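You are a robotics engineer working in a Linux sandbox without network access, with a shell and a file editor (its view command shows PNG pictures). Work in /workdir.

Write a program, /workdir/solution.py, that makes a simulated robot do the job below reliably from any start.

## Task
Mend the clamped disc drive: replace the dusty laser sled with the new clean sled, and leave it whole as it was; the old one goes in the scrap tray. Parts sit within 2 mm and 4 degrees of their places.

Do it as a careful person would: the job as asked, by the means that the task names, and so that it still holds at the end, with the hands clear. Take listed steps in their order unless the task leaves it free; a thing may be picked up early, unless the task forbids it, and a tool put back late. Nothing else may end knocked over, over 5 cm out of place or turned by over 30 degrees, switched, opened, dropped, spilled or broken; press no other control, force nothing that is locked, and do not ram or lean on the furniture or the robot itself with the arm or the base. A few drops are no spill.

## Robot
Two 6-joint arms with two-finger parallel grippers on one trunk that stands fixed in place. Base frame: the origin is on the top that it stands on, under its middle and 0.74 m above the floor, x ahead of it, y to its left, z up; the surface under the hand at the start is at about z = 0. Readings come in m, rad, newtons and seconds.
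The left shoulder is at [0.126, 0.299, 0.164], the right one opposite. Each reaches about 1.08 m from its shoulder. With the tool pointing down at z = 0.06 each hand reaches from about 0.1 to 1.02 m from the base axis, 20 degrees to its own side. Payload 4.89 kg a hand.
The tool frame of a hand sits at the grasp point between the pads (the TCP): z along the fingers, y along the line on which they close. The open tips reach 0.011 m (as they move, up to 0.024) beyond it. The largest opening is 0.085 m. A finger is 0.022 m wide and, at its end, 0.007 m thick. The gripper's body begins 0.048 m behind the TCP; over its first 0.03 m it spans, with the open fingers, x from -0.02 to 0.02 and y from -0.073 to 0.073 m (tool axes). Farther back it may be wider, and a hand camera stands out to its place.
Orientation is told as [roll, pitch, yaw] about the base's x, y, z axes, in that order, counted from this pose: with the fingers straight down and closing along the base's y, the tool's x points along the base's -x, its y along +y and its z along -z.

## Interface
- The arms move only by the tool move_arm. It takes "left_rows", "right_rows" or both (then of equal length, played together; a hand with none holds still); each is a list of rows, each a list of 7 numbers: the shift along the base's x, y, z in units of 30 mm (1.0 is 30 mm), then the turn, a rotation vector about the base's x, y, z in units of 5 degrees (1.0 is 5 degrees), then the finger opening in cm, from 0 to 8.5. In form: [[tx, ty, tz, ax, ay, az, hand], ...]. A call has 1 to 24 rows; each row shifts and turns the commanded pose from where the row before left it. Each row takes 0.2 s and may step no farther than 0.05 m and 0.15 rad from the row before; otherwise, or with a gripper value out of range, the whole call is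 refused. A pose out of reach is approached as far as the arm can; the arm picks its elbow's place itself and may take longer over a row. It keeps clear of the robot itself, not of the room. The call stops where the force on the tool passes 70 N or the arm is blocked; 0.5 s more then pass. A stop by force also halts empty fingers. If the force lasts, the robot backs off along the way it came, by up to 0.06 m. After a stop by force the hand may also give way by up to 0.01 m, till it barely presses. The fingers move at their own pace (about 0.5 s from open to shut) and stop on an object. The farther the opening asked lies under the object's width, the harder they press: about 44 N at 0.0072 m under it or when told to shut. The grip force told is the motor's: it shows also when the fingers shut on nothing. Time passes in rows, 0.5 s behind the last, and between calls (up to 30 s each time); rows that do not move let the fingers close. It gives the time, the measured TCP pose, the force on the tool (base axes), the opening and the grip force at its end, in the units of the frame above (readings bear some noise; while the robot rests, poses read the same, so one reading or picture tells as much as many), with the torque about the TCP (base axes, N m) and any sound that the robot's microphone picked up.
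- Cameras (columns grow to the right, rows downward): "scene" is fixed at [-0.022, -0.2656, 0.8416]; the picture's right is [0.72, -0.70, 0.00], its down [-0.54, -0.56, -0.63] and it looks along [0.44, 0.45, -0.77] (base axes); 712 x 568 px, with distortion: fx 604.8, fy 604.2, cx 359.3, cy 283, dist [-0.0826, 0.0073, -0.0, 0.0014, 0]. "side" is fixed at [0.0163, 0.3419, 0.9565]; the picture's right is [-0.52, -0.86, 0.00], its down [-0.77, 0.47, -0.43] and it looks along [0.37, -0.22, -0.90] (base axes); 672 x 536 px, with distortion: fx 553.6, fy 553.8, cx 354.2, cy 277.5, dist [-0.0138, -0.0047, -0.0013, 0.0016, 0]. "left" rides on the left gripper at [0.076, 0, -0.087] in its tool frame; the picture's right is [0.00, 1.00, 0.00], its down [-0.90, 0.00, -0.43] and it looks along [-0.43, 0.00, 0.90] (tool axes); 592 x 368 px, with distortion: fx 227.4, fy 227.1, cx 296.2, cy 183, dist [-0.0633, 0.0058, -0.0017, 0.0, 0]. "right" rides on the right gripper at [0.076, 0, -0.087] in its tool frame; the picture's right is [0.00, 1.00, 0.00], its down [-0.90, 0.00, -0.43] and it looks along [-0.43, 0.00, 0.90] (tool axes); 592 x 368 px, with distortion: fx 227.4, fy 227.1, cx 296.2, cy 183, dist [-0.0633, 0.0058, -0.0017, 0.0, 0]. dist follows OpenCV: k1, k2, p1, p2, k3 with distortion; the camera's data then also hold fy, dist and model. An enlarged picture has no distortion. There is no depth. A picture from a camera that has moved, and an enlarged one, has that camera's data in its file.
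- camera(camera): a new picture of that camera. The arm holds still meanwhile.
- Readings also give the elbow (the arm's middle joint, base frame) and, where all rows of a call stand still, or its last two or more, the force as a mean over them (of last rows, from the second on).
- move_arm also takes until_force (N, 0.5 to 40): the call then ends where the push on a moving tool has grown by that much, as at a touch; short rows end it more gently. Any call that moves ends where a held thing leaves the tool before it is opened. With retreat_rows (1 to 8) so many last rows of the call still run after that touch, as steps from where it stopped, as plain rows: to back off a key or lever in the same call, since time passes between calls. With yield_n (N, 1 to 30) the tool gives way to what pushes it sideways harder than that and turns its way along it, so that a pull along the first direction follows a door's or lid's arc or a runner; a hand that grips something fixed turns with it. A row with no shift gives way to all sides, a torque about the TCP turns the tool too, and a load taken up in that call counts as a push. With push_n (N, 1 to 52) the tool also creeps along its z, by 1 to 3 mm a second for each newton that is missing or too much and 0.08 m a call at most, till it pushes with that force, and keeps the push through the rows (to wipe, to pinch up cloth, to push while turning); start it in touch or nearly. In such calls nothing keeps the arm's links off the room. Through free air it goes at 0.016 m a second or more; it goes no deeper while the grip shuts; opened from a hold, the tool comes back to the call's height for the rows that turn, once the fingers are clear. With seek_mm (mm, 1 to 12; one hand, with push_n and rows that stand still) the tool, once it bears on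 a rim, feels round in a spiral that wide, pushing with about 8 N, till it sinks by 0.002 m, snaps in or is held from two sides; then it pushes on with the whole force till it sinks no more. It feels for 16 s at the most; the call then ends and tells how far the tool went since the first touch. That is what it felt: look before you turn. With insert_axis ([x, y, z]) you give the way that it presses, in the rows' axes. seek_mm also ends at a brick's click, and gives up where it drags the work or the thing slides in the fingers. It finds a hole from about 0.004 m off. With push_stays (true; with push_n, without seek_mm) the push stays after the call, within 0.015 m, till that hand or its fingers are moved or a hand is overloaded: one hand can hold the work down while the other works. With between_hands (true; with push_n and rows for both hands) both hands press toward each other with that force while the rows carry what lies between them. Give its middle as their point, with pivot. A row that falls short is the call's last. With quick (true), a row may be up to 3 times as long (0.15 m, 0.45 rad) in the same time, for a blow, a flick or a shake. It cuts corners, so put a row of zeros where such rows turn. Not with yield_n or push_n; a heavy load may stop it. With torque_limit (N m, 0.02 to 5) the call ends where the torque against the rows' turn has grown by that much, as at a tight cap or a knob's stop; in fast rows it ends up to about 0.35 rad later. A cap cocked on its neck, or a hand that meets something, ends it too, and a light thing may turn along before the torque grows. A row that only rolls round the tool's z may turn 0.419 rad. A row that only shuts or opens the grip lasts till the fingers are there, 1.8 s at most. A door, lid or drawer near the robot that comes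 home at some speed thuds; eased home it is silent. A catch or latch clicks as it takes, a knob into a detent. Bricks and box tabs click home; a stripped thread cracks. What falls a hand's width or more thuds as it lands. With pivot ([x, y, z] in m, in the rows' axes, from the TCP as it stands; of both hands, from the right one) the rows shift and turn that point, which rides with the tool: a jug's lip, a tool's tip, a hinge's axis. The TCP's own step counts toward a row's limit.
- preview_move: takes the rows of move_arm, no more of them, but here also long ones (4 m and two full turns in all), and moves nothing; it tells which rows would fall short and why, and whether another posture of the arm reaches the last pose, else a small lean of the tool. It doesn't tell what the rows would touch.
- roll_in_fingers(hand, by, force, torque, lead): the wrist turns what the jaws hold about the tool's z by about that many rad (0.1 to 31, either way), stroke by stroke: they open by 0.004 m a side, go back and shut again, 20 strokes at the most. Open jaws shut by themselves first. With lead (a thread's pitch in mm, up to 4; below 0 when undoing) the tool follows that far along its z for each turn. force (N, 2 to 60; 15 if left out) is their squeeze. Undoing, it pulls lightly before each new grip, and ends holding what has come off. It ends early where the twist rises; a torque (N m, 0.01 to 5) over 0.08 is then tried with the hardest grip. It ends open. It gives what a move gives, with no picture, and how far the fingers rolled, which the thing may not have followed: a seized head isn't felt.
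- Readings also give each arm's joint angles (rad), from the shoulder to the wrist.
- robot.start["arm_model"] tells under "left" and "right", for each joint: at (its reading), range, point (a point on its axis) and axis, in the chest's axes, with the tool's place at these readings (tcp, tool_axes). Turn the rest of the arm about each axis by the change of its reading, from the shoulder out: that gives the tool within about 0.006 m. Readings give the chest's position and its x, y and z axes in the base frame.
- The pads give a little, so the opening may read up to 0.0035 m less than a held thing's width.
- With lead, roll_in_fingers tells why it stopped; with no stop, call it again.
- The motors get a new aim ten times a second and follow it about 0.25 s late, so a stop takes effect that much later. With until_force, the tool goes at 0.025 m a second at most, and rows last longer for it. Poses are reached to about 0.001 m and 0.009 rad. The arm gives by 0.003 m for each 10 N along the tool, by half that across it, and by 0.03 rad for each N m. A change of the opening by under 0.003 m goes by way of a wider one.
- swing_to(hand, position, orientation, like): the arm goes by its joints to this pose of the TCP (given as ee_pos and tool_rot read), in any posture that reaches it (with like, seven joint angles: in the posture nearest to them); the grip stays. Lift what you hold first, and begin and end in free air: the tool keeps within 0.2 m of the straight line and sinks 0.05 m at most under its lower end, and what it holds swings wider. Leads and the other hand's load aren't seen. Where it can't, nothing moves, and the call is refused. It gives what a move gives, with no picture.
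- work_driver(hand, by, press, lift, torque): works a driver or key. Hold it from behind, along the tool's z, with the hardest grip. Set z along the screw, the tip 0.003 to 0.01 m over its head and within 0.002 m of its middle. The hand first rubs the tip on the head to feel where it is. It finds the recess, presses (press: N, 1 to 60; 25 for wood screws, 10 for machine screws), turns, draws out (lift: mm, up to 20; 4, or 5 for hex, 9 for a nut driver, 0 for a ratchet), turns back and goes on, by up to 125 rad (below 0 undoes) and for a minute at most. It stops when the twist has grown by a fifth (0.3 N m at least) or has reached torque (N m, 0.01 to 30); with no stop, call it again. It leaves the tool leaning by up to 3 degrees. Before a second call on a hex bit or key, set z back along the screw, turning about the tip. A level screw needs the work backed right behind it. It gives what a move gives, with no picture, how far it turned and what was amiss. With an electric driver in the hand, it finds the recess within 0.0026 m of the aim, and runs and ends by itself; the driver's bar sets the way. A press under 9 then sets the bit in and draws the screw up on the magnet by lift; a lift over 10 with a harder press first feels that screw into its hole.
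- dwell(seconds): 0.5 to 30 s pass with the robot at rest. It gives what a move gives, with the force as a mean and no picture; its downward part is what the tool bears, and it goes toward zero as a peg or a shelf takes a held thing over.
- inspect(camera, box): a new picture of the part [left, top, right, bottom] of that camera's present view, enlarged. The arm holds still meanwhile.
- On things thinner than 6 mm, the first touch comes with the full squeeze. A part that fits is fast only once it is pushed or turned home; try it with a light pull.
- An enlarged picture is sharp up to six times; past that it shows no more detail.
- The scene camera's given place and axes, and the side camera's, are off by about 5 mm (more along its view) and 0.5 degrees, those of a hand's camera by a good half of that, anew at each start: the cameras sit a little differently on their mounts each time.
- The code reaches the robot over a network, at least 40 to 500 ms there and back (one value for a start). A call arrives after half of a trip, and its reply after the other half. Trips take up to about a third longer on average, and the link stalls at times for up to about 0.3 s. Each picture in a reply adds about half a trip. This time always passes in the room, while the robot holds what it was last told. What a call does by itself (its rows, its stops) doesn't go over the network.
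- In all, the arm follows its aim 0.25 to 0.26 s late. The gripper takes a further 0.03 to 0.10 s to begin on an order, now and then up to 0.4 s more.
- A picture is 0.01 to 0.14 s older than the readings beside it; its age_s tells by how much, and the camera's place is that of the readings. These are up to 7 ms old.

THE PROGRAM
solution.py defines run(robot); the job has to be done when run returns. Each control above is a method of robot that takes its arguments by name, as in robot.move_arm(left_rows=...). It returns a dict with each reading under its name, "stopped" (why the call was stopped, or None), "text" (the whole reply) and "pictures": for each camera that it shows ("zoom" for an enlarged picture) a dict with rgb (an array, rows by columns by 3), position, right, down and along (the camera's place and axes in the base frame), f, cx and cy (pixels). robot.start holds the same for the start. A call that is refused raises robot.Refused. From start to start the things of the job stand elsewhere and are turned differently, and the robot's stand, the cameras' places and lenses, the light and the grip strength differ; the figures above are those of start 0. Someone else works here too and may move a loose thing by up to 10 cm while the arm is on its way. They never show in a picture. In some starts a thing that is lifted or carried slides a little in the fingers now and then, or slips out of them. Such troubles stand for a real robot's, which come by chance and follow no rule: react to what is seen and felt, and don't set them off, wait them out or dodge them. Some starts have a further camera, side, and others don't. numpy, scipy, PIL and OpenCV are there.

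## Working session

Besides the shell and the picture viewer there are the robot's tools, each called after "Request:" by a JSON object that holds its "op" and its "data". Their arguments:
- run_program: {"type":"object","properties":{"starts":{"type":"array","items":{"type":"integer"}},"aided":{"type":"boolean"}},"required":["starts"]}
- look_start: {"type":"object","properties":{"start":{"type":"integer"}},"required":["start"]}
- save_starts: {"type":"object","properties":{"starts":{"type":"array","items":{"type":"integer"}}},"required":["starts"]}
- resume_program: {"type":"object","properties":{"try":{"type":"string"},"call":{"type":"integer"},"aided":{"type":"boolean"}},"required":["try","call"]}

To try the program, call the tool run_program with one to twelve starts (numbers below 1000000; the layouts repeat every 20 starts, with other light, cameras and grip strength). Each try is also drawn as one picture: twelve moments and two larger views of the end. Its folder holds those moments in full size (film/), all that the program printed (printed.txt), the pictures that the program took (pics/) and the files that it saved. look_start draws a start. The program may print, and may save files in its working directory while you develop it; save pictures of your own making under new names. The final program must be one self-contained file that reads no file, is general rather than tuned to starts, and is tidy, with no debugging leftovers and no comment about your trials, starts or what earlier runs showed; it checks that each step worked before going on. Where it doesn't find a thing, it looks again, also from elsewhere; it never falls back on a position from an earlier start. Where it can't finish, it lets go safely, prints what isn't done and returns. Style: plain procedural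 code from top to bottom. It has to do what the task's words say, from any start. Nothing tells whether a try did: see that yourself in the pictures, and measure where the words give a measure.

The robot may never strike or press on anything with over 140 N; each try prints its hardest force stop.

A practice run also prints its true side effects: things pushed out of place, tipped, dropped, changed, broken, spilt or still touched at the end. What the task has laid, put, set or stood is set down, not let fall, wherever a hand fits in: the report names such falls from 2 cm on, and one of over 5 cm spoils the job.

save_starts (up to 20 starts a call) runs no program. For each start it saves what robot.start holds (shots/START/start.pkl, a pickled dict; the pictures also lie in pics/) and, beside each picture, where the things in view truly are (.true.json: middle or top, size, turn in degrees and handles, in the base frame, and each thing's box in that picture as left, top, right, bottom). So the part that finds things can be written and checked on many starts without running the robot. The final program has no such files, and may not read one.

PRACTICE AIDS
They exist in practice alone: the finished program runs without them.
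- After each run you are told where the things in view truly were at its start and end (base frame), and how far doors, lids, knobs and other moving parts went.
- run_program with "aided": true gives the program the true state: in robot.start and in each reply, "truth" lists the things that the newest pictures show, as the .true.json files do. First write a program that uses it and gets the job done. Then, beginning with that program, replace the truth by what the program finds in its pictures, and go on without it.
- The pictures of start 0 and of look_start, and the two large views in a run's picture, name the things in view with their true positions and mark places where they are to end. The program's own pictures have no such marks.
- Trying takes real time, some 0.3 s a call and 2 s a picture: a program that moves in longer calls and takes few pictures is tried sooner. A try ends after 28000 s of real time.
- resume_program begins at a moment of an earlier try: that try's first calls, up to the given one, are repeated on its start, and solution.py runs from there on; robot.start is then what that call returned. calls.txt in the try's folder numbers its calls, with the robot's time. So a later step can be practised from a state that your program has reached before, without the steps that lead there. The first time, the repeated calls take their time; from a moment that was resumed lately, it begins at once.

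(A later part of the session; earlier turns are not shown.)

```bash
cd /workdir; ls; ls src dev runs | head -100; wc -l src/*.py; df -h /workdir | tail -1
```

```text
dev
pics
runs
shots
solution.py
src
start0
dev:
ba.py
ba2.py
build.sh
cal.py
debug.py
e1.py
e2.py
e3.py
e4.py
e5.py
e6.py
e7.py
e8.py
e9.py
lg.sh
lib.py
m0.npy
m0_left.npy
m1.npy
mont.py
ov.py
ov0.png
ov1.png
ov2.png
ov2.py
ov3.png
pp.sh
show.py
t1.py
t10.py
t11.py
t12.py
t13.py
t14.py
t15.py
t16.py
t2.py
t3.py
t4.py
t5.py
t6.py
t7.py
t8.py
t9.py
v1.py
v2.py
vis.py
x1.py

runs:
002_start0
003_start0
004_start0
005_start0
006_start0
007_start0
008_start0
009_start0
010_start0
011_start21
012_start1
012_start2
012_start3
012_start4
012_start5
012_start6
013_start6
014_start6
015_start10
015_start12
015_start14
015_start7
015_start8
015_start9
016_start11
016_start13
016_start15
016_start16
016_start17
016_start18
016_start19
016_start26
016_start28
016_start32
016_start41
016_start48
017_start11
017_start13
017_start15
017_start17
018_start1
018_start11
018_start14
018_start2
018_start5
018_start8
019_start0
020_start1

   27 src/a_head.py
   47 src/b_geom.py
  147 src/c_model.py
  268 src/d_see.py
   95 src/e_arm.py
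  134 src/f_find.py
  193 src/g_hold.py
  125 src/h_job.py
 1036 total
/dev/vda        252G  3.4G   78G   5% /
```

```bash
cd /workdir; cat src/a_head.py src/b_geom.py src/c_model.py
```

```text
"""Mend the clamped disc drive: lid off, deck plate out, swap the laser sled, plate in, lid on.

The left hand does the work. Its camera finds each thing by fitting the thing's edges to
enlarged pictures. The shut lid tells where the drive is, and so where each part has its seat.
"""
from itertools import product

import cv2
import numpy as np
from numpy.linalg import inv, norm
from scipy.optimize import least_squares
from scipy.spatial.transform import Rotation

MM = 0.001
state = {}  # the robot, its last readings and what is known about the things


class Mishap(Exception):
    """A step went wrong, and can be tried again."""


class Unfinished(Exception):
    """The job can't be done."""


class Hidden(Unfinished):
    """A thing can't be seen, or the lid is in the way of it."""


# ---------------------------------------------------------------- poses (4 x 4 matrices)
# The hand's pose has its origin at the TCP and its z pointing away from the fingertips.

def frame(x=0.0, y=0.0, z=0.0, yaw=0.0, pitch=0.0, roll=0.0):
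    """A pose; the angles are in degrees."""
    pose = np.eye(4)
    pose[:3, :3] = Rotation.from_euler("xyz", (roll, pitch, yaw), degrees=True).as_matrix()
    pose[:3, 3] = x, y, z
    return pose


def nudge(step):
    """The pose made of a shift and a rotation vector."""
    pose = frame(*step[:3])
    pose[:3, :3] = Rotation.from_rotvec(step[3:]).as_matrix()
    return pose


def raised(pose, height):
    return frame(z=height) @ pose


def levelled(pose):
    return frame(*pose[:3, 3], yaw_of(pose))


def carry(pose, points):
    return np.asarray(points) @ pose[:3, :3].T + pose[:3, 3]


def yaw_of(pose):
    return np.degrees(np.arctan2(pose[1, 0], pose[0, 0]))


def tilt_of(pose):
    return np.degrees(np.arccos(np.clip(pose[2, 2], -1, 1)))


def turn_of(pose):
    return np.degrees(np.arccos(np.clip((np.trace(pose) - 2) / 2, -1, 1)))


def near(one, other, distance, angle):
    """Whether two poses lie within a distance (m) and an angle (degrees) of each other."""
    return norm(one[:3, 3] - other[:3, 3]) < distance and turn_of(inv(one) @ other) < angle


# ---------------------------------------------------------------- the things
# Sizes are in mm, in the thing's own frame: the origin lies in the middle of its top face,
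# and x points to the back of the drive.
# A mark is a point on the edge of a face: place (3), outward normal (3), face normal (3), tint (3)
# and kind (2).
# The tint is the colour by which the inside exceeds the outside, given the stronger the fainter
# it shows; ANY takes any contrast.
# The kind tells whether the edge only shows where its wall faces away, and how vague it is.
# A solid is a box that the fingers must keep off: x from and to, y from and to, and its top.

ANY, DARK, RED, BLUE = (0, 0, 0), (-0.58, -0.58, -0.58), (0.8, -0.4, -0.4), (-0.8, -0.2, 0.6)
AMBER, YELLOW, COPPER, GREY = (0.7, 0.0, -0.7), (0.4, 0.4, -0.8), (2.4, -1.5, -0.9), (-2.4, 1.5, 0.9)
PRINTED, RIM, CORNER, ROUGH = (0, 0.06 * MM), (1, 0.22 * MM), (0, 0.22 * MM), (0, 0.4 * MM)
STEEP = (-85, -70, -57, -45, -33, -22, 22, 33, 45, 57, 70, 85)  # leans of the grips for a fallen part


def box(x0, x1, y0, y1):
    return [(x0, y0), (x1, y0), (x1, y1), (x0, y1)]


def outline(corners, tint, kind, spacing, z=0.0, rounding=0.0):
    """Marks along a closed line of straight edges that has the inside on its left."""
    marks = []
    for start, end in zip(np.float64(corners), np.roll(corners, -1, 0)):
        length = norm(end - start)
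        way, margin = (end - start) / length, rounding + min(1.0 + spacing / 2, length / 4)
        for step in np.linspace(margin, length - margin, max(2, round((length - 2 * rounding) / spacing))):
            marks.append([*(start + step * way) * MM, z * MM, way[1], -way[0], 0, 0, 0, 1, *tint, *kind])
    return marks


def circle(x, y, radius, tint, count, z=0.0):
    angles = np.arange(count) * 2 * np.pi / count
    return [[(x + radius * c) * MM, (y + radius * s) * MM, z * MM, c, s, 0, 0, 0, 1, *tint, *PRINTED]
            for c, s in zip(np.cos(angles), np.sin(angles))]


def moved(pose, marks):
    return np.c_[carry(pose, marks[:, :3]), marks[:, 3:6] @ pose[:3, :3].T, marks[:, 6:9] @ pose[:3, :3].T, marks[:, 9:]]


def block(length, width, depth, spacing):
    """Marks round all six faces of a block that hangs from the middle of the top face."""
    faces = []
    for turn in [frame(pitch=pitch) for pitch in (0, 90, 180, 270)] + [frame(roll=90), frame(roll=-90)]:
        x, y, z = np.abs(np.array([length, width, depth]) @ turn[:3, :3]) / 2
        faces.append(moved(raised(turn, -depth / 2 * MM), np.array(outline(box(-x, x, -y, y), ANY, CORNER, spacing, z))))
    return np.concatenate(faces)


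def tip_depth(gap):
    """How far the fingertips reach beyond the TCP at an opening."""
    return np.interp(gap / MM, [0, 10, 20, 30, 40, 50, 60, 70, 85],
                     [24.0, 24.2, 24.1, 23.5, 22.4, 20.9, 18.9, 16.0, 10.8]) * MM


def grips(yaws, width, bite, slacks, shifts=(0,), leans=(0, -6, 6, -13, 13), x=0.0):
    """Ways to hold a thing, with the fingertips `bite` below its top and opened by a slack before."""
    ways = []
    for yaw, slack, shift, lean in product(yaws, slacks, shifts, leans):
        tips = frame(x * MM, 0, (11 * np.sin(np.radians(abs(lean))) - bite) * MM, yaw) @ frame(shift * MM, pitch=lean)
        ways.append(dict(pose=tips @ frame(z=tip_depth(width * MM)), width=width * MM, opening=(width + slack) * MM,
                         cost=0.03 * abs(shift) + 0.04 * (slacks[0] - slack) + 0.03 * abs(lean)))
    return ways


def both_faces(ways, thickness):
    """Grips from above, and the same ones for a part that lies face down."""
    return ways + [dict(way, pose=frame(z=-thickness * MM, pitch=180) @ way["pose"]) for way in ways]


def attitudes(breadth, thickness, yaw):
    """Ways for a part to lie, each with a cost: face up, on a long edge, and face down."""
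    ways = [(abs(turn) / 200, frame(yaw=turn)) for turn in (0, -90, 90, 180)]
    for turn, roll in product((0, 180), (-90, 90, 180)):
        middle = frame(z=((thickness if roll == 180 else breadth) / 2 - thickness) * MM, yaw=turn, roll=roll)
        ways.append((abs(roll) / 9, middle @ frame(z=thickness / 2 * MM, yaw=yaw)))
    return ways


LID = dict(
    marks=np.array(outline(box(-64.9, 64.9, -65.6, 65.6), ANY, RIM, 4)
                   + outline(box(-59.55, -1.5, -39, 39), ANY, PRINTED, 4, z=0.45)
                   + outline(box(-44.35, -31.75, -35.8, 35.8), YELLOW, PRINTED, 2, z=0.45)),
    heights=(35, 17, 5), thickness=5, solids=[(-65, 65, -66, 66, 0), (2, 5, -14, 14, 19)],
    grips=grips((-90, 90), width=3, bite=-3.3, slacks=(19,), x=3.5),
    attitudes=[(abs(turn) / 200, frame(yaw=turn)) for turn in (0, -90, 90)])
PLATE = dict(
    marks=np.array(outline(box(-37.9, 37.9, -25.9, 25.9), COPPER, RIM, 2, rounding=4)
                   + outline(box(-29.9, 2, -7.1, 7.1)[::-1], ANY, RIM, 2)
                   + circle(20, 0, 12.35, GREY, 40, z=0.2)
                   + outline(box(-25.8, -11.9, -13.7, -12.3), DARK, PRINTED, 3)
                   + outline(box(-25.8, -11.9, -19.7, -18.3), DARK, PRINTED, 3)),
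    heights=(34, 14), thickness=7, solids=[(-38, 38, -26, 26, 0)],
    attitudes=attitudes(breadth=52, thickness=7, yaw=0),
    grips=both_faces(grips((0, 180), width=52, bite=5.3, slacks=(12, 7), shifts=(0, -8, 8, -16, 16))
                     + grips((0, 180), width=52, bite=13, slacks=(12,), shifts=(0, -12, 12), leans=STEEP)
                     + grips((-90, 90), width=76, bite=13, slacks=(8,), shifts=(0, -8, 8), leans=STEEP), 7))
SLED = dict(
    marks=np.array(outline([(12, -13.8), (12, 13.8), (9, 13.8), (9, 20.9), (-9, 20.9), (-9, 13.8), (-12, 13.8),
                            (-12, -13.8), (-9, -13.8), (-9, -20.9), (9, -20.9), (9, -13.8)], ANY, RIM, 1.2)
                   + outline(box(-12, -5.9, -12, 12), AMBER, PRINTED, 1.2, z=0.35)
                   + circle(4.1, 0, 5.45, DARK, 28, z=0.35) + circle(4.1, 0, 2.95, ANY, 16, z=0.55)),
    heights=(20,), thickness=5, solids=[(-12, 12, -21, 21, 0)],
    attitudes=attitudes(breadth=24, thickness=5, yaw=90),
    grips=both_faces(grips((0, 180), width=42, bite=4, slacks=(12, 7), shifts=(0, -3, 3, -6, 6))
                     + grips((-90, 90), width=24, bite=3.8, slacks=(11, 6), shifts=(0, -3, 3, -6, 6))
                     + grips((0, 180), width=42, bite=11, slacks=(12,), shifts=(0, -4, 4), leans=STEEP)
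                     + grips((-90, 90), width=24, bite=11, slacks=(11,), shifts=(0, -5, 5), leans=STEEP), 5))
BODY, EARS = block(23.8, 27.8, 5, 1.5), block(17.8, 41.8, 3, 1.5)
PLATE["edges"] = np.r_[block(75.6, 51.6, 7, 2.5), PLATE["marks"][PLATE["marks"][:, 9] != COPPER[0]]]
SLED["edges"] = np.r_[BODY[(np.abs(BODY[:, 0]) > 9 * MM) | (BODY[:, 2] < -MM)], EARS[np.abs(EARS[:, 1]) > 14 * MM],
                      SLED["marks"][SLED["marks"][:, 2] > 0]]
TRAY = dict(
    marks=np.array(outline(box(-64.8, 64.8, -49.6, 49.6), RED, ROUGH, 5, z=-0.8, rounding=14)), heights=(25,),
    solids=[(-65, 65, -50, 50, -21), (-65, -60, -50, 50, 0), (60, 65, -50, 50, 0),
            (-65, 65, -50, -45, 0), (-65, 65, 45, 50, 0)])
BLOCK_MAT = dict(
    marks=np.array(outline(box(-116, 116, -79.5, 79.5), BLUE, ROUGH, 10, z=-0.8)
                   + outline(box(-11.3, 84.6, -48, 48), ANY, ROUGH, 6, z=13.7)
                   + outline(box(-91.7, -75.9, 31.2, 48.9), ANY, ROUGH, 3, z=8.7)),
    heights=(3,), solids=[(-116, 116, -80, 80, 0), (-11.3, 84.6, -48, 48, 14), (-92, -75.5, 31, 49, 10)])
BAR_MAT = dict(
    marks=np.array(outline(box(-45.2, 45.2, -78.8, 78.8), BLUE, ROUGH, 8, z=-0.8)
                   + outline(box(-27.2, -19.8, -66, -6.5), ANY, ROUGH, 5, z=7)
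                   + outline(box(20.8, 28.2, -66, -6.5), ANY, ROUGH, 5, z=7)),
    heights=(3,), solids=[(-45, 45, -79, 79, 0), (-28, -19, -66, -6, 8), (20, 29, -66, -6, 8), (-15, 4, 36, 55, 10)])
DRIVE = dict(  # in the frame of the shut lid: floor, walls, clamps, base, the sled's stops and the spindle
    solids=[(-65, 65, -66, 66, -10), (-69, -61, -66, 66, 1), (22, 65, -66, 66, 0), (-65, 65, -66, -45, 0),
            (-65, 65, 45, 66, 0), (-30, 30, -85, -66, -8), (-30, 30, 66, 85, -8),
            (-60, 60, -92, 92, -29), (-52, -21, -15, 15, -6), (-13, 12, -13, 13, -5)])
THINGS = {"lid": LID, "deck plate": PLATE, "dusty sled": SLED, "clean sled": SLED, "scrap tray": TRAY,
          "block mat": BLOCK_MAT, "bar mat": BAR_MAT, "drive": DRIVE}

# Where a part's top face comes to lie: in the drive, laid aside on a mat, and in the tray.
SEATS = {"lid": frame(), "deck plate": frame(-20.5 * MM, 0, -3.1 * MM),
         "dusty sled": frame(-36.5 * MM, 0, -5.2 * MM), "clean sled": frame(-36.5 * MM, 0, -5.2 * MM)}
STAND = "block mat", frame(-83.8 * MM, 40 * MM, 15.3 * MM)
RESTS = {"lid": ("block mat", frame(36.7 * MM, 0, 14.9 * MM)), "dusty sled": STAND, "clean sled": STAND,
         "deck plate": ("bar mat", frame(0.5 * MM, -36.2 * MM, 15.8 * MM))}
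IN_TRAY = frame(z=-15.2 * MM)


def radius_of(marks):
    return norm(marks[:, :2], axis=1).max()
```

```bash
cd /workdir; cat src/d_see.py src/e_arm.py
```

```text
# ---------------------------------------------------------------- pictures and edge fitting

FREE = np.array([0.05, 0.05, 0.03, 0.2, 0.2, 0.5])  # how far a fit may stray: shift (m), turn (rad)
LEVEL = FREE * (1, 1, 1, 0, 0, 1)
FLAT = FREE * (1, 1, 0, 0, 0, 1)
MOUNT_PLAY = np.array([0.004, 0.004, 0.004, 0.008, 0.008, 0.008])


def lens_of(picture):
    """A picture's camera: its stated pose and its lens."""
    camera = frame(*picture["position"])
    axes = np.stack([picture["right"], picture["down"], picture["along"]], 1)
    camera[:3, :3] = Rotation.from_matrix(axes).as_matrix()
    return dict(camera=camera, f=picture["f"], fy=picture.get("fy", picture["f"]), cx=picture["cx"],
                cy=picture["cy"], dist=picture.get("dist", np.zeros(5)), size=np.array(picture["rgb"].shape[1::-1]))


def project(view, points, mount=None):
    """The pixels of points of the base frame, and their depths."""
    camera = view["camera"] @ (state["mount"] if mount is None else mount)
    local = (points - camera[:3, 3]) @ camera[:3, :3]
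    depth = np.maximum(local[..., 2], MM)
    x, y = np.clip(local[..., 0] / depth, -2, 2), np.clip(local[..., 1] / depth, -2, 2)
    k1, k2, p1, p2, k3 = view["dist"]
    r2 = x * x + y * y
    bend = 1 + r2 * (k1 + r2 * (k2 + r2 * k3))
    u = x * bend + 2 * p1 * x * y + p2 * (r2 + 2 * x * x)
    v = y * bend + p1 * (r2 + 2 * y * y) + 2 * p2 * x * y
    return np.stack([view["f"] * u + view["cx"], view["fy"] * v + view["cy"]], -1), depth


def eye(view):
    return (view["camera"] @ state["mount"])[:3, 3]


def sample(image, pixels):
    pixels = np.float32(pixels)
    return cv2.remap(image, pixels[..., 0], pixels[..., 1], cv2.INTER_LINEAR)


def make_view(picture):
    """A picture of the hand's camera, with a mask of the pixels that the gripper leaves free."""
    view = dict(lens_of(picture), rgb=np.float32(picture["rgb"]), free=np.ones(picture["rgb"].shape[:2], np.uint8))
    view["hand"] = view["camera"] @ inv(state["bracket"])
    half, tip = state["gap"] / 2, -tip_depth(state["gap"])
    pad = (-0.012, 0.012), [(half - 0.001, tip - 0.001), (half + 0.009, tip - 0.001),
                            (half - 0.001, tip + 0.045), (half + 0.017, tip + 0.035)]
    links = (-0.02, 0.02), [(half + 0.001, tip + 0.034), (half + 0.036, tip + 0.034), (0.078, 0.055), (0.004, 0.06)]
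    palm = (-0.024, 0.02), [(0, 0.047), (0.05, 0.047), (0, 0.07), (0.05, 0.07)]
    for ends, profile in (pad, links, palm):
        for side in (1, -1):
            corners = carry(view["hand"], [(x, side * y, z) for x in ends for y, z in profile])
            cv2.fillConvexPoly(view["free"], cv2.convexHull(np.int32(np.round(project(view, corners)[0]))), 0)
    return view


def photograph(marks, pose, margin):
    """An enlarged view of where a thing is expected."""
    present = dict(state["lens"], camera=state["hand"] @ state["bracket"])
    pixels, depth = project(present, carry(pose, marks[:, :3]))
    border = margin * present["f"] / depth.mean()
    low = np.clip(pixels.min(0) - border, 0, present["size"] - 60)
    high = np.clip(pixels.max(0) + border, low + 60, present["size"])
    reply = state["robot"].inspect(camera="left", box=[int(edge) for edge in (*low, *high)])
    return make_view(reply["pictures"]["zoom"])


def best_few(found, count, distance=0.0, angle=0.0):
    """Of scores with their poses, the best few that don't lie near each other."""
    few = []
    for score, pose in sorted(found, key=lambda entry: -entry[0])[:50 * count]:
        if len(few) < count and not any(near(pose, other, distance, angle) for _, other in few):
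            few.append((score, pose))
    return few


def search(view, marks, guess, span, turn):
    """The best few poses, with scores, in the plane of a guess and within `span` (m) and `turn` (degrees) of it."""
    marks = marks[np.abs(marks[:, 2]) < MM]
    marks = marks[::1 + len(marks) // 90]
    radius, distance = radius_of(marks), norm(eye(view) - guess[:3, 3])
    cell = max(radius / 35, 0.67 * distance / view["f"])
    rim, size = int(radius / cell) + 2, 2 * int(span / cell) + 1
    steps = (np.arange(size + 2 * rim) - size // 2 - rim) * cell
    x, y = np.meshgrid(steps, steps, indexing="ij")
    pixels, depth = project(view, carry(guess, np.stack([x, y, 0 * x], -1)))
    head_on = sample(cv2.GaussianBlur(view["rgb"], (0, 0), 0.4 * cell * view["f"] / distance), pixels)
    hidden = cv2.erode(sample(view["free"], pixels) * (depth > 0.03), np.ones((5, 5))) == 0
    by_x, by_y = cv2.Sobel(head_on, -1, 0, 1) / 4, cv2.Sobel(head_on, -1, 1, 0) / 4
    weights = np.where(marks[:, 9:12].any(1), 1.0, 0.5)
    answers, found = {}, []
    for yaw in np.linspace(-turn, turn, 2 * int(np.radians(turn) * radius / cell / 2) + 3):
        cells = np.int32(np.round(carry(frame(yaw=yaw), marks[:, :3])[:, :2] / cell)) + rim
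        ways = np.round((np.degrees(np.arctan2(marks[:, 4], marks[:, 3])) + yaw) / 22.5) % 16
        score = np.zeros((size, size), np.float32)
        for (i, j), way, tint, weight in zip(cells, ways, map(tuple, marks[:, 9:12]), weights):
            if (way, tint) not in answers:
                answer = np.where(hidden, 0.25, edge_strength(by_x, by_y, way * np.pi / 8, tint))
                answers[way, tint] = np.float32(answer * weight / weights.sum())
            score += answers[way, tint][i:i + size, j:j + size]
        for _ in range(3):
            _, best, _, (j, i) = cv2.minMaxLoc(score)
            found.append((best, guess @ frame(steps[i + rim], steps[j + rim], 0, yaw)))
            cv2.circle(score, (j, i), rim // 2, 0, -1)
    return best_few(found, 3, radius / 2, 35)


def edge_strength(by_x, by_y, angle, tint):
    """From 0 to 1: how clearly each cell lies on an edge with this outward normal and tint."""
    c, s = np.float32([np.cos(angle), np.sin(angle)])
    across, along = -c * by_x - s * by_y, s * by_x - c * by_y
    if any(tint):
        contrast = across @ np.float32(tint) - np.abs(along @ np.float32(tint))
    else:
        contrast = (norm(across, axis=2) - norm(along, axis=2)) / 3 ** 0.5
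    strength = np.tanh(np.maximum(contrast, 0) / 12)
    return 0.7 * cv2.dilate(strength, np.ones((3, 3))) + 0.3 * strength


def edge_volumes(view, grid, cell):
    """For each of eight ways in a view: how near, from 0 to 3, the points of a grid show to an edge."""
    shrink = 2 * norm(eye(view) - grid.mean((0, 1, 2))) / (cell * view["f"])
    small = cv2.resize(view["rgb"], None, None, shrink, shrink, cv2.INTER_AREA)
    edges = cv2.Canny(cv2.GaussianBlur(np.uint8(small), (0, 0), 0.6), 12, 24, L2gradient=True) > 0
    by_x, by_y = cv2.Sobel(small, -1, 1, 0), cv2.Sobel(small, -1, 0, 1)
    doubled = np.arctan2(2 * np.sum(by_x * by_y, 2), np.sum(by_x ** 2 - by_y ** 2, 2))
    pixels = project(view, grid)[0].reshape(-1, grid.shape[2], 2)
    volumes = []
    for way in range(8):
        away = cv2.distanceTransform(np.uint8(~edges | (np.cos(doubled - way * np.pi / 4) < 0.77)), cv2.DIST_L2, 3)
        nearness = sample(np.clip(4.2 - away, 0, 3), (pixels + 0.5) * shrink - 0.5)
        volumes.append(np.uint8(np.where(sample(view["free"], pixels), nearness, 1)).ravel())
    return volumes


def search_space(views, marks, middle, span):
    """The best few poses, in any attitude and within `span` (m) of a point, that explain edges in all the views."""
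    radius, marks = radius_of(marks), marks[::1 + len(marks) // 110]
    cells, rim = radius / 16 * np.array([1, 1, 2]), np.array([18, 18, 10])
    size, levels = 2 * int(span / cells[0]) + 1, int(0.045 / cells[2]) + 1
    side, corner = size + 2 * rim[0], np.r_[middle[:2] - span, state["table"]]
    k, i, j = np.mgrid[:levels + 2 * rim[2] + 1, :side, :side]
    grid = corner + (np.stack([i, j, k], -1) - rim) * cells
    sights = [(edge_volumes(view, grid, cells[0]), (eye(view) - middle) / norm(eye(view) - middle),
               project(view, middle + MM * np.eye(3))[0] - project(view, middle)[0]) for view in views]
    found, length = [], levels * side * side
    for step, yaw in product(range(150), np.arange(0, 360, 7.5)):
        attitude = frame(yaw=yaw, pitch=np.degrees(np.arccos(1 - (step + 0.5) / 75))) @ frame(yaw=137.5 * step)
        places, normals, faces = np.split(moved(attitude, marks)[:, :9], 3, axis=1)
        starts, tangents = (np.int64(np.round(places / cells)) + rim) @ (side, 1, side * side), np.cross(faces, normals)
        total, count = np.zeros(length, np.uint16), 0
        for volumes, toward, to_pixels in sights:
            shown = (faces @ toward > 0.2) & (np.abs(tangents @ toward) < 0.9)
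            right, down = (tangents[shown] @ to_pixels).T
            score = np.zeros(length, np.uint8)
            for start, way in zip(starts[shown], np.int64(np.round(np.arctan2(-right, down) * 8 / np.pi)) % 8):
                score += volumes[way][start:start + length]
            total, count = total + score, count + shown.sum()
        total = total.reshape(levels, side, side)[:, :size, :size]
        k, i, j = np.unravel_index(total.argmax(), total.shape)
        found.append(((total[k, i, j] - 0.75 * count) / count ** 0.5, frame(*corner + cells * (i, j, k)) @ attitude))
    return best_few(found, 16, radius / 3, 22)


def match_edges(view, marks, pose, reach):
    """The marks in sight, each with the pixel, within `reach` (m), where its edge shows."""
    places, normals, faces = np.split(moved(pose, marks)[:, :9], 3, axis=1)
    pixels, depth = project(view, places)
    scale = view["f"] / depth
    along = project(view, places + MM * np.cross(faces, normals))[0] - pixels
    shown = (norm(along, axis=1) > 0.4 * MM * scale) & (depth > 0.03)
    along /= norm(along, axis=1, keepdims=True) + 1e-9
    across = along[:, ::-1] * (-1, 1)
    toward = (eye(view) - places) / norm(eye(view) - places, axis=1, keepdims=True)
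    shown &= (np.sum(toward * normals, 1) * marks[:, 12] < 0.02) & (np.sum(toward * faces, 1) > 0.15)
    for side in (-3, 3):
        shown &= sample(view["free"], (pixels + side * across)[None])[0] > 0
    if shown.sum() < 12:
        return None
    marks, pixels, along, across, scale = (a[shown] for a in (marks, pixels, along, across, scale))

    count = int(2 * max(1.5, max(reach, 3 * marks[:, 13].max()) * np.median(scale))) + 1
    offsets = np.arange(-count - 5, count + 6) / 2
    width = np.clip(0.5 * MM * np.median(scale), 0.7, 3.0)
    grid = pixels[:, None] + offsets[None, :, None] * across[:, None]
    colours = np.mean([sample(view["rgb"], grid + k * width * along[:, None]) for k in (-1, -0.5, 0, 0.5, 1)], 0)
    weights = np.array([1, 3, 6, 8, 6, 0, -6, -8, -6, -3, -1]) / 24
    step = sum(weight * colours[:, k:k + 2 * count + 1] for k, weight in enumerate(weights))
    tinted = np.einsum("nkc,nc->nk", step, marks[:, 9:12]) / (norm(marks[:, 9:12], axis=1, keepdims=True) + 1e-9)
    contrast = np.where(marks[:, 9:12].any(1)[:, None], tinted, norm(step, axis=2) / 3 ** 0.5)

    inner, offsets, rows = contrast[:, 1:-1], offsets[6:-6], np.arange(len(marks))
    peaks = (inner >= contrast[:, :-2]) & (inner > contrast[:, 2:])
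    best = np.argmax(inner * peaks * (1 - 0.5 * (2 * offsets / count) ** 2), 1)
    before, top, after = (contrast[rows, best + k] for k in range(3))
    found = peaks[rows, best] & (top > 4)
    offset = found * (offsets[best] + 0.25 * (before - after) / np.minimum(before - 2 * top + after, -1e-6))
    return dict(marks=marks, edges=pixels + offset[:, None] * across, across=across, found=found,
                noise=np.hypot(0.15 + 2 / np.maximum(top, 1), marks[:, 13] * scale),
                hit=found & (np.abs(offset) < 0.4 + 2.5 * marks[:, 13] * scale))


def hits_of(views, marks, pose):
    """For each mark in sight, whether it lies on an edge."""
    matches = [match_edges(view, marks, pose, 0.6 * MM) for view in views]
    return np.array([hit for seen in matches if seen for hit in seen["hit"]])


def fit(views, marks, poses, play, reaches=(2.0, 1.0, 0.6), calibrate=False):
    """Fit a thing's pose, and on request the camera's mount, to the edges in the views.

    It starts from one pose for each view, and returns the pose and the share of the marks
    in sight that lie on an edge.
    """
    pose = first = poses[0]
    play = np.r_[play, MOUNT_PLAY] if calibrate else play
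    strayed = np.zeros(len(play))
    for reach in reaches:
        matches = [(view, match_edges(view, marks, start, reach * MM)) for view, start in zip(views, poses)]
        matches = [(view, seen) for view, seen in matches if seen and seen["found"].sum() >= 8]
        if not matches:
            return pose, 0.0

        def misses(values):
            step = values * play
            trial, mount = first @ nudge(step[:6]), nudge(step[6:]) if calibrate else None
            parts = [values]
            for view, seen in matches:
                pixels = project(view, carry(trial, seen["marks"][:, :3]), mount)[0]
                parts.append((np.sum((pixels - seen["edges"]) * seen["across"], 1) / seen["noise"])[seen["found"]])
            return np.concatenate(parts)

        loss = "soft_l1" if reach == reaches[0] else "cauchy"
        strayed = least_squares(misses, strayed, loss=loss, f_scale=reach / 0.6, max_nfev=30).x
        pose = first @ nudge((strayed * play)[:6])
        poses = [pose] * len(views)
        if calibrate:
            state["mount"] = nudge((strayed * play)[6:])
    hits = hits_of(views, marks, pose)
    return pose, hits.sum() / max(len(hits), 1)


def has_clean_lens(view, pose):
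    """Whether a sled's lens is blue, judged against the black ring round it."""
    lens, ring = (np.median(sample(view["rgb"], project(view, carry(pose, np.array(
        circle(4, 0, radius, ANY, 24))[:, :3]))[0][None])[0], 0) + 10 for radius in (1.9, 4.2))
    return lens[2] / lens[0] > ring[2] / ring[0]


def spot(view, name, guess, span, turn):
    """A thing's pose as one view shows it near a guess, or None."""
    marks = THINGS[name]["marks"]
    found = search(view, marks, guess, span, turn)
    size = radius_of(marks) / MM
    fits = [fit([view], marks, [pose], FREE, (1 + size / 20, 2.0, 1.0, 0.6))
            for score, pose in found if score > max(0.5, found[0][0] - 0.15)]
    for pose, quality in sorted(fits, key=lambda entry: -entry[1]):
        if quality > 0.6 and ("sled" not in name or has_clean_lens(view, pose) == (name == "clean sled")):
            return pose
    return None


def marks_for(view, name, pose):
    """The marks on a part's top face if the view shows that well, else those on all its edges."""
    thing, toward = THINGS[name], eye(view) - pose[:3, 3]
    return thing["marks"] if toward @ pose[:3, 2] > 0.55 * norm(toward) else thing.get("edges", thing["marks"])


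# ---------------------------------------------------------------- the arm

YAW_LIMIT = 105  # degrees that the wrist turns either way, all over the table


def hand_pose(reply, side="left"):
    return frame(*reply[side + "_ee_pos"], *np.degrees(reply[side + "_tool_rot"])[::-1])


def rows_between(start, goal, opening, stride):
    """Rows for a straight move that turns the wrist by way of its middle position."""
    ends = [np.r_[pose[:3, 3], Rotation.from_matrix(pose[:3, :3]).as_euler("xyz", degrees=True)[::-1]]
            for pose in (start, goal)]
    change = ends[1] - ends[0]
    count = 1 + int(max(norm(change[:3]) / stride, np.abs(change[3:]).sum() / 8))
    poses = [frame(*values) for values in np.linspace(*ends, count + 1)]
    rows = []
    for before, after in zip(poses, poses[1:]):
        turn = Rotation.from_matrix(after[:3, :3] @ before[:3, :3].T).as_rotvec(degrees=True)
        rows.append(np.r_[(after - before)[:3, 3] / 0.03, turn / 5, opening * 100].tolist())
    return rows


def slipped():
    return state["gap"] < state["width"] - min(4 * MM, state["width"] / 2)


def move(goal, stride=0.04, until_force=None):
    """Move the left hand straight to a pose. Returns whether a touch ended the move."""
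    rows = rows_between(state["hand"], goal, state["opening"], stride) + [[0.0] * 6 + [state["opening"] * 100]]
    options = dict(until_force=until_force) if until_force else {}
    stopped = None
    while rows and not stopped:
        reply = state["robot"].move_arm(left_rows=rows[:24], **options)
        rows, stopped = rows[24:], reply["stopped"]
        state.update(hand=hand_pose(reply), gap=reply["left_finger_gap"], force=np.array(reply["left_ft_force"]))
        state["heard"] += [line for line in reply["text"].splitlines() if line.startswith("heard")]
    if state["width"] and slipped():
        raise Mishap("it slipped out of the fingers")
    if stopped and not until_force:
        raise Mishap("the arm was stopped: " + stopped)
    return bool(stopped)


def settle(goal, stride=0.04):
    """Move to a pose, and correct what the arm misses of it."""
    move(goal, stride)
    if not near(state["hand"], goal, 6 * MM, 3):
        raise Mishap("the hand can't get there")
    for _ in range(8):
        miss = goal[:3, 3] - state["hand"][:3, 3]
        if norm(miss * (1, 1, 0.6)) < 0.5 * MM or norm(state["force"]) > 5:
            break
        move(frame(*0.5 * miss) @ state["hand"])


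def set_fingers(opening):
    state.update(opening=opening, width=0.0)
    for _ in range(2):
        move(state["hand"])


def travel_height():
    """The height of the TCP at which the hand, and what it holds, clear all the things."""
    tops = [carry(pose, MM * np.array([x, y, solid[4]]))[2] for name, pose in state["poses"].items()
            for solid in THINGS[name]["solids"] for x, y in box(*solid[:4])]
    return max(tops, default=state["table"] + 0.06) + 0.01 + state["hang"]


def travel(goal):
    """Go up, across and down to a pose. Returns whether the way down was free."""
    height = travel_height() + 0.05 * max(abs(goal[2, 1]), abs(state["hand"][2, 1]))
    stride = 0.025 if state["width"] else 0.045
    if state["hand"][2, 3] < height - 2 * MM:
        move(raised(state["hand"], height - state["hand"][2, 3]), 0.015)
    move(raised(goal, max(0.0, height - goal[2, 3])), stride)
    return goal[2, 3] >= height or not move(goal, 0.005, until_force=6)


def reachable(hand):
    """Whether the arm reaches a pose, with some room to spare."""
    rows = rows_between(state["hand"], frame(-6 * MM, 0, -4 * MM) @ hand, state["opening"], 1.0)
    return len(rows) <= 24 and "fall short" not in state["robot"].preview_move(left_rows=rows)["text"]


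def park_right_arm():
    start = hand_pose(state["robot"].start, "right")
    above = raised(start, max(0.0, 0.34 - start[2, 3]))
    rows = rows_between(start, above, 0.085, 0.045) + rows_between(above, frame(0.45, -0.56, 0.34), 0.085, 0.045)
    for first in range(0, len(rows), 24):
        stopped = state["robot"].move_arm(right_rows=rows[first:first + 24])["stopped"]
        if stopped:
            raise Unfinished("the right arm was stopped: " + stopped)
```

```bash
cd /workdir; cat src/f_find.py src/g_hold.py
```

```text
# ---------------------------------------------------------------- finding the things

def all_but(name):
    return {other: pose for other, pose in state["poses"].items() if other != name}


def ground(points, things):
    """The height of what lies under each point."""
    heights = np.full(len(points), state["table"])
    for name, pose in things.items():
        local = carry(inv(pose), points)
        x, y, z = local.T / MM
        for x0, x1, y0, y1, top in THINGS[name]["solids"]:
            under = (x > x0) & (x < x1) & (y > y0) & (y < y1) & (tilt_of(pose) < 60)
            heights = np.where(under, np.maximum(heights, points[:, 2] + (top - z) * MM), heights)
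    return heights


def room_ahead(height):
    """How far forward the hand may go at a height: the leaflet stands behind the drive."""
    return state["poses"]["drive"][0, 3] + 0.08 + 0.35 * height if "drive" in state["poses"] else np.inf


def vantage(name, pose, aside=0.0, yaw=0.0, height=None):
    """A pose of the hand from which its camera sees all of a thing, clear of the fingers."""
    height = max(height or 0.06 + radius_of(THINGS[name]["marks"]), travel_height() + 0.01 - pose[2, 3])
    behind, _, above = state["bracket"][:3, 3]
    hand = frame(*pose[:3, 3], yaw) @ frame(-behind - 0.25 * (height + above), aside * (height + above), height)
    hand[0, 3] = min(hand[0, 3], room_ahead(hand[2, 3]) + (-0.015 if yaw else 0.035))
    return hand


def measure(name, guess):
    """Look at a thing from two sides and note its pose. Returns whether it was there."""
    marks, views, poses = THINGS[name]["marks"], [], []
    for aside, span, turn in ((-0.22, 0.025, 180), (0.22, 0.01, 8)):
        travel(vantage(name, guess, aside))
        views.append(photograph(marks, guess, span))
        guess = spot(views[-1], name, guess, span, turn)
        if guess is None:
            return False
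        poses.append(guess)
    pose, quality = fit(views, marks, poses, FREE, (0.7, 1.0, 0.6))
    if tilt_of(pose) < max(1.2, np.degrees(1.2 * MM / radius_of(marks))):
        pose, quality = fit(views, marks, [levelled(pose)] * 2, LEVEL, (0.7, 0.6))
    agreed = quality > 0.4 and all(near(pose, single, 0.006, 6) for single in poses)
    if agreed:
        state["poses"][name] = pose
    return agreed


def sight(name, lookout):
    """Search a whole picture for a thing that lies flat. Returns its rough pose, or None."""
    travel(lookout)
    thing, view = THINGS[name], make_view(state["robot"].camera(camera="left")["pictures"]["left"])
    x, y, z = eye(view)
    found = [entry for height in thing["heights"]
             for entry in search(view, thing["marks"], frame(x + 0.3 * z, y, state["table"] + height * MM), z, 180)]
    for score, guess in best_few(found, 3):
        if score > 0.65:
            pose = spot(photograph(thing["marks"], guess, 0.015), name, guess, 0.015, 180)
            if pose is not None and -0.02 < pose[2, 3] - state["table"] < 0.07:
                return pose
    return None


def measure_fallen(name, guess):
    """Look round a place from five sides for a part that lies anyhow, and note its pose. Returns whether it was there."""
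    if "edges" not in THINGS[name]:
        return False
    marks, others, views = THINGS[name]["edges"], all_but(name), []
    for aside, yaw in ((0.5, -90), (0.5, 0), (-0.5, 0), (-0.5, 90), (0.4, 90)):
        travel(vantage(name, guess, aside, yaw, 0.15))
        views.append(photograph(marks, guess, 0.065))
    found = []
    for _, start in search_space(views, marks, guess[:3, 3], 0.065):
        pose, quality = fit(views, marks, [start] * 5, FREE, (radius_of(marks) / MM / 8, 2.0, 1.0, 0.6))
        points = carry(pose, marks[:, :3])
        lies = -0.012 < np.min(points[:, 2] - ground(points, others)) < 0.007
        if quality > 0.58 and lies and not any(near(pose, others[other], 0.008, 360) for other in others if "sled" in other):
            found.append(((quality - 0.4) * len(hits_of(views, marks, pose)), pose))
    if found:
        state["poses"][name] = best_few(found, 1)[0][1]
    return bool(found)


def searches(name):
    """Look for a thing where it was, round there and all over the table. Yields whether each look found it."""
    def confirm(guess):
        return guess is not None and (tilt_of(guess) > 30 and measure_fallen(name, guess) or measure(name, guess))

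    last_seen = state["poses"].get(name)
    if last_seen is not None:
        yield confirm(last_seen)
        x, y = last_seen[:2, 3]
        for yaw in (0, -80, 80):
            yield confirm(sight(name, frame(min(x, 0.48), y, state["table"] + 0.22, yaw)))
        yield measure_fallen(name, last_seen)
    for x, yaw in ((0.38, 0), (0.27, 0), (0.46, 0), (0.36, -80), (0.36, 80)):
        for y in sorted((-0.15, 0.18, 0.5), key=lambda y: abs(y - state["hand"][1, 3])):
            yield confirm(sight(name, frame(x, y, state["table"] + 0.29, yaw)))
    if last_seen is not None:
        for x, y in ((0, 0.1), (0, -0.1), (0.09, 0.05), (0.09, -0.05), (-0.07, 0.05), (-0.07, -0.05)):
            yield measure_fallen(name, frame(x, y) @ last_seen)


def find(name):
    """A thing's present pose."""
    if not any(searches(name)):
        raise Hidden(f"the {name} is nowhere to be seen")
    return state["poses"][name]


def calibrate():
    """Work out how the camera sits on the hand from views of the shut lid; the lid gives the drive's pose."""
    lid, views, poses = find("lid"), [], []
    middle = frame(*lid[:3, 3])
    for yaw, lean, aside, height in ((90, -20, 0, 0.15), (90, 0, -0.3, 0.07), (0, 0, 0, 0.07), (0, 25, 0, 0.15),
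                                     (0, -25, 0, 0.1), (-90, 0, 0.3, 0.07), (-90, 20, 0, 0.15)):
        travel(middle @ frame(roll=lean) @ inv(middle) @ vantage("lid", lid, aside, yaw, height))
        view = photograph(LID["marks"], lid, 0.015)
        pose = spot(view, "lid", lid, 0.015, 8)
        if pose is not None:
            views.append(view)
            poses.append(pose)
    if len(views) < 4:
        raise Mishap("the lid shows in too few pictures")
    lid, quality = fit(views, LID["marks"], poses, FREE, (0.7, 1.5, 1.0, 0.6), calibrate=True)
    if quality < 0.6 or tilt_of(lid) > 2:
        raise Mishap("the pictures of the lid don't agree")
    state["poses"]["lid"] = state["poses"]["drive"] = levelled(lid)
    state["table"] = lid[2, 3] - LID["heights"][0] * MM


# ---------------------------------------------------------------- picking up and setting down

def clash(pose, grip, things):
    """How badly the fingers would meet the things, with this grip on a part in this pose."""
    hand = pose @ grip["pose"]
    if abs(yaw_of(hand)) > YAW_LIMIT or tilt_of(hand) > 58:
        return np.inf
    points = carry(hand, [(x * MM, side * y, rise * MM - tip_depth(grip["width"]))
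                          for margin in (0.5, 1.5, 3.0)
                          for rise, half_width, thickness in ((0, 11, 7), (15, 11, 12), (32, 20, 36))
                          for x, y, side in product(
                              np.linspace(-half_width - margin, half_width + margin, 9),
                              np.linspace(grip["width"] / 2 + MM, grip["opening"] / 2 + (thickness + margin) * MM, 6),
                              (-1, 1))])
    overlaps = (ground(points, things) - points[:, 2]).reshape(3, -1).max(1)
    body = carry(hand, [(x, y, z) for x, z in ((-0.092, 0.076), (-0.05, 0.05), (0.05, 0.05), (0.06, 0.12))
                        for y in (-0.04, -0.02, 0, 0.02, 0.04)])
    x, _, z = carry(hand, (0, 0, 0.2))
    struck = sum([overlaps[0] > 5 * MM, np.any(ground(body, things) > body[:, 2]),
                  x > max(room_ahead(z), hand[0, 3] + 0.01)])
    return np.clip((overlaps - MM) / (2 * MM), 0, 2) @ (4.0, 0.4, 0.2) + 20 * struck + (tilt_of(hand) / 35) ** 2


def rest_of(name):
    """The place on the mats where a part is laid aside."""
    mat, place = RESTS[name]
    return levelled(state["poses"][mat]) @ place


def hindrance(lid):
    """How badly the lid, in this pose, keeps the fingers from the ears of the clean sled."""
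    sled = state["poses"]["clean sled"]
    sled = frame(*carry(sled, (0, 0, -2.5 * MM)), yaw_of(sled)) @ frame(z=2.5 * MM)
    return min(grip["cost"] + clash(sled, grip, {"lid": lid})
               for grip in SLED["grips"] if grip["width"] > 0.04 and tilt_of(grip["pose"]) < 1)


def plan(name, goals):
    """The best grip, and where to take a part with it: to a goal or, to change the grip, to its rest."""
    if name == "clean sled" and hindrance(state["poses"]["lid"]) > 2:
        raise Hidden("the lid is in the way of the clean sled")
    pose, others, options = state["poses"][name], all_but(name), []
    rests = [(2 + detour, rest_of(name) @ attitude) for detour, attitude in THINGS[name]["attitudes"]]
    places = goals + [(detour, rest) for detour, rest in rests if not near(pose, rest, 5 * MM, 30)]
    for grip in THINGS[name]["grips"]:
        hand = pose @ grip["pose"]
        cost = grip["cost"] + abs(yaw_of(hand)) / 1000 + clash(pose, grip, others)
        cost += sum(near(hand, failed, 2.5 * MM, 5) for failed in state["failed"])
        if cost < np.inf:
            options += [(cost + detour + clash(place, grip, others), grip, place) for detour, place in places]
    for cost, grip, place in sorted(options, key=lambda option: option[0]):
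        if cost < np.inf and reachable(pose @ grip["pose"]) and reachable(place @ grip["pose"]):
            return grip, place
    raise Unfinished(f"there is no way to take hold of the {name}")


def descend(poses, force):
    """Go to each pose in turn, feeling the way. Returns whether the way was free."""
    for pose in poses:
        if move(pose, 2 * MM, until_force=force):
            return False
        settle(pose)
    return True


def pick_up(name, grip):
    """Grip a part and lift it."""
    thing, pose = THINGS[name], state["poses"][name]
    state["opening"] = grip["opening"]
    if not travel(pose @ grip["pose"] @ frame(z=0.02)):
        raise Mishap("the hand met something on the way down")
    view = photograph(thing["marks"], pose, 0.008)
    pose, quality = fit([view], marks_for(view, name, pose), [pose], FLAT if tilt_of(pose) < 30 else FREE / 50)
    if quality < 0.5:
        raise Mishap("it is no longer where it was")
    hand = pose @ grip["pose"]
    state["failed"].append(hand)

    # The fingers lengthen as they close, so they first feel how much room there is under them.
    room = tip_depth(grip["width"]) - tip_depth(grip["opening"]) + 0.7 * MM
    if descend([hand @ frame(z=0.008), hand], 4):
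        move(hand @ frame(z=-room - 1.3 * MM), MM, until_force=3)
    lacking = max(0.0, room + (inv(hand) @ state["hand"])[2, 3])
    if lacking > 2.2 * MM:
        raise Mishap("the fingers met something on the way down")
    hand = hand @ frame(z=lacking)
    settle(hand)
    set_fingers(max(0.0, grip["width"] - 0.009))
    if abs(state["gap"] - grip["width"]) > min(3 * MM, grip["width"] / 2):
        raise Mishap("the fingers didn't close on it")
    del state["poses"][name]
    state.update(width=grip["width"], held=inv(hand) @ pose, failed=[])
    move(raised(state["hand"], 0.009), 0.003)


def look_in_hand(name):
    """Note how a held part sits in the hand now, if the picture tells."""
    expected = state["hand"] @ state["held"]
    view = photograph(THINGS[name]["marks"], expected, 0.008)
    marks = marks_for(view, name, expected)
    fits = [fit([view], marks, [raised(expected, -slide * MM)], FREE, (3.0, 2.0, 1.0, 0.6)) for slide in (0, 4, 8, 12)]
    pose, quality = max(fits, key=lambda entry: entry[1] - 10 * norm((entry[0] - expected)[:3, 3]))
    if quality < 0.7:
        pose = spot(view, name, expected, 0.015, 15)
    if pose is not None:
        state["held"] = inv(view["hand"]) @ pose


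def set_down(name, place, leeway):
    """Lower a held part until it bears. Returns whether it came down to within `leeway` of its place."""
    slant = max(norm(pose[:2, 2]) for pose in (place, state["hand"] @ state["held"]))
    state["hang"] = (norm(state["held"][:3, 3]) + THINGS[name]["thickness"] * MM
                     + (0.1 + slant) * radius_of(THINGS[name]["marks"]))
    for _ in range(3):
        hand = place @ inv(state["held"])
        travel(raised(hand, max(0.012, travel_height() - hand[2, 3])))
        look_in_hand(name)
        if move(raised(place @ inv(state["held"]), 0.01), 0.005, until_force=6):
            continue
        look_in_hand(name)
        hand = place @ inv(state["held"])
        state["heard"] = []
        if descend([raised(hand, 0.005), raised(hand, 1.5 * MM)], 5):
            move(raised(state["hand"], -0.008), MM, until_force=5)
        above = state["hand"][2, 3] - hand[2, 3]
        if name == "lid" and near(place, state["poses"]["drive"], MM, 1):
            if press_home(hand):
                return True
        elif above < leeway:
            settle(raised(hand, above + 0.2 * MM))
            return True
    return False


def press_home(hand):
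    """Push the lid down by its tab. Returns whether it snapped in."""
    for _ in range(14):
        state["latched"] = any("snap" in sound for sound in state["heard"])
        if state["latched"] or state["force"][2] > (7 if state["hand"][2, 3] - hand[2, 3] > 2.5 * MM else 22):
            break
        move(raised(state["hand"], -MM))
    return state["latched"]


def let_go(opening):
    """Lower what the fingers still hold until it bears, open them and take the hand up."""
    loaded = state["width"] and not state["borne"] and not slipped()
    state["width"] = 0.0
    if loaded:
        move(raised(state["hand"], state["table"] + 0.015 - state["hand"][2, 3]), 2 * MM, until_force=4)
    set_fingers(opening)
    move(raised(state["hand"], 0.02), 0.007)
    state.update(opening=0.085, hang=0.025, borne=False)


def resting(name, pose):
    """Where a part comes to rest that leaves the hand in this pose."""
    height = ground(pose[None, :3, 3], all_but(name))[0] + THINGS[name]["thickness"] * MM
    return pose if state["borne"] else frame(*pose[:2, 3], height, yaw_of(pose))


def shift(name, goals, leeway):
    """Try once to move a part to one of its goals. Returns False if it fell, or wouldn't go down there."""
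    grip, place = plan(name, goals)
    origin, went_down = state["poses"][name], True
    try:
        pick_up(name, grip)
        went_down = set_down(name, place, leeway)
        if not went_down:
            print(f"{name}: it doesn't go all the way down")
        state["borne"] = went_down or set_down(name, origin, 3 * MM)
    except Mishap as mishap:
        print(f"{name}: {mishap}")
        went_down = name in state["poses"]
    if name not in state["poses"]:
        state["poses"][name] = resting(name, state["hand"] @ state["held"])
    let_go(grip["opening"])
    return went_down


def bring(name, goals, arrived, leeway):
    """Move a part until a look shows that it has arrived. Returns False if it falls or won't go down."""
    for _ in range(12):
        try:
            if arrived(find(name)):
                return True
            if not shift(name, goals(), leeway):
                return False
        except Mishap as mishap:
            print(f"{name}: {mishap}")
    raise Unfinished(f"the {name} doesn't get to its place")
```

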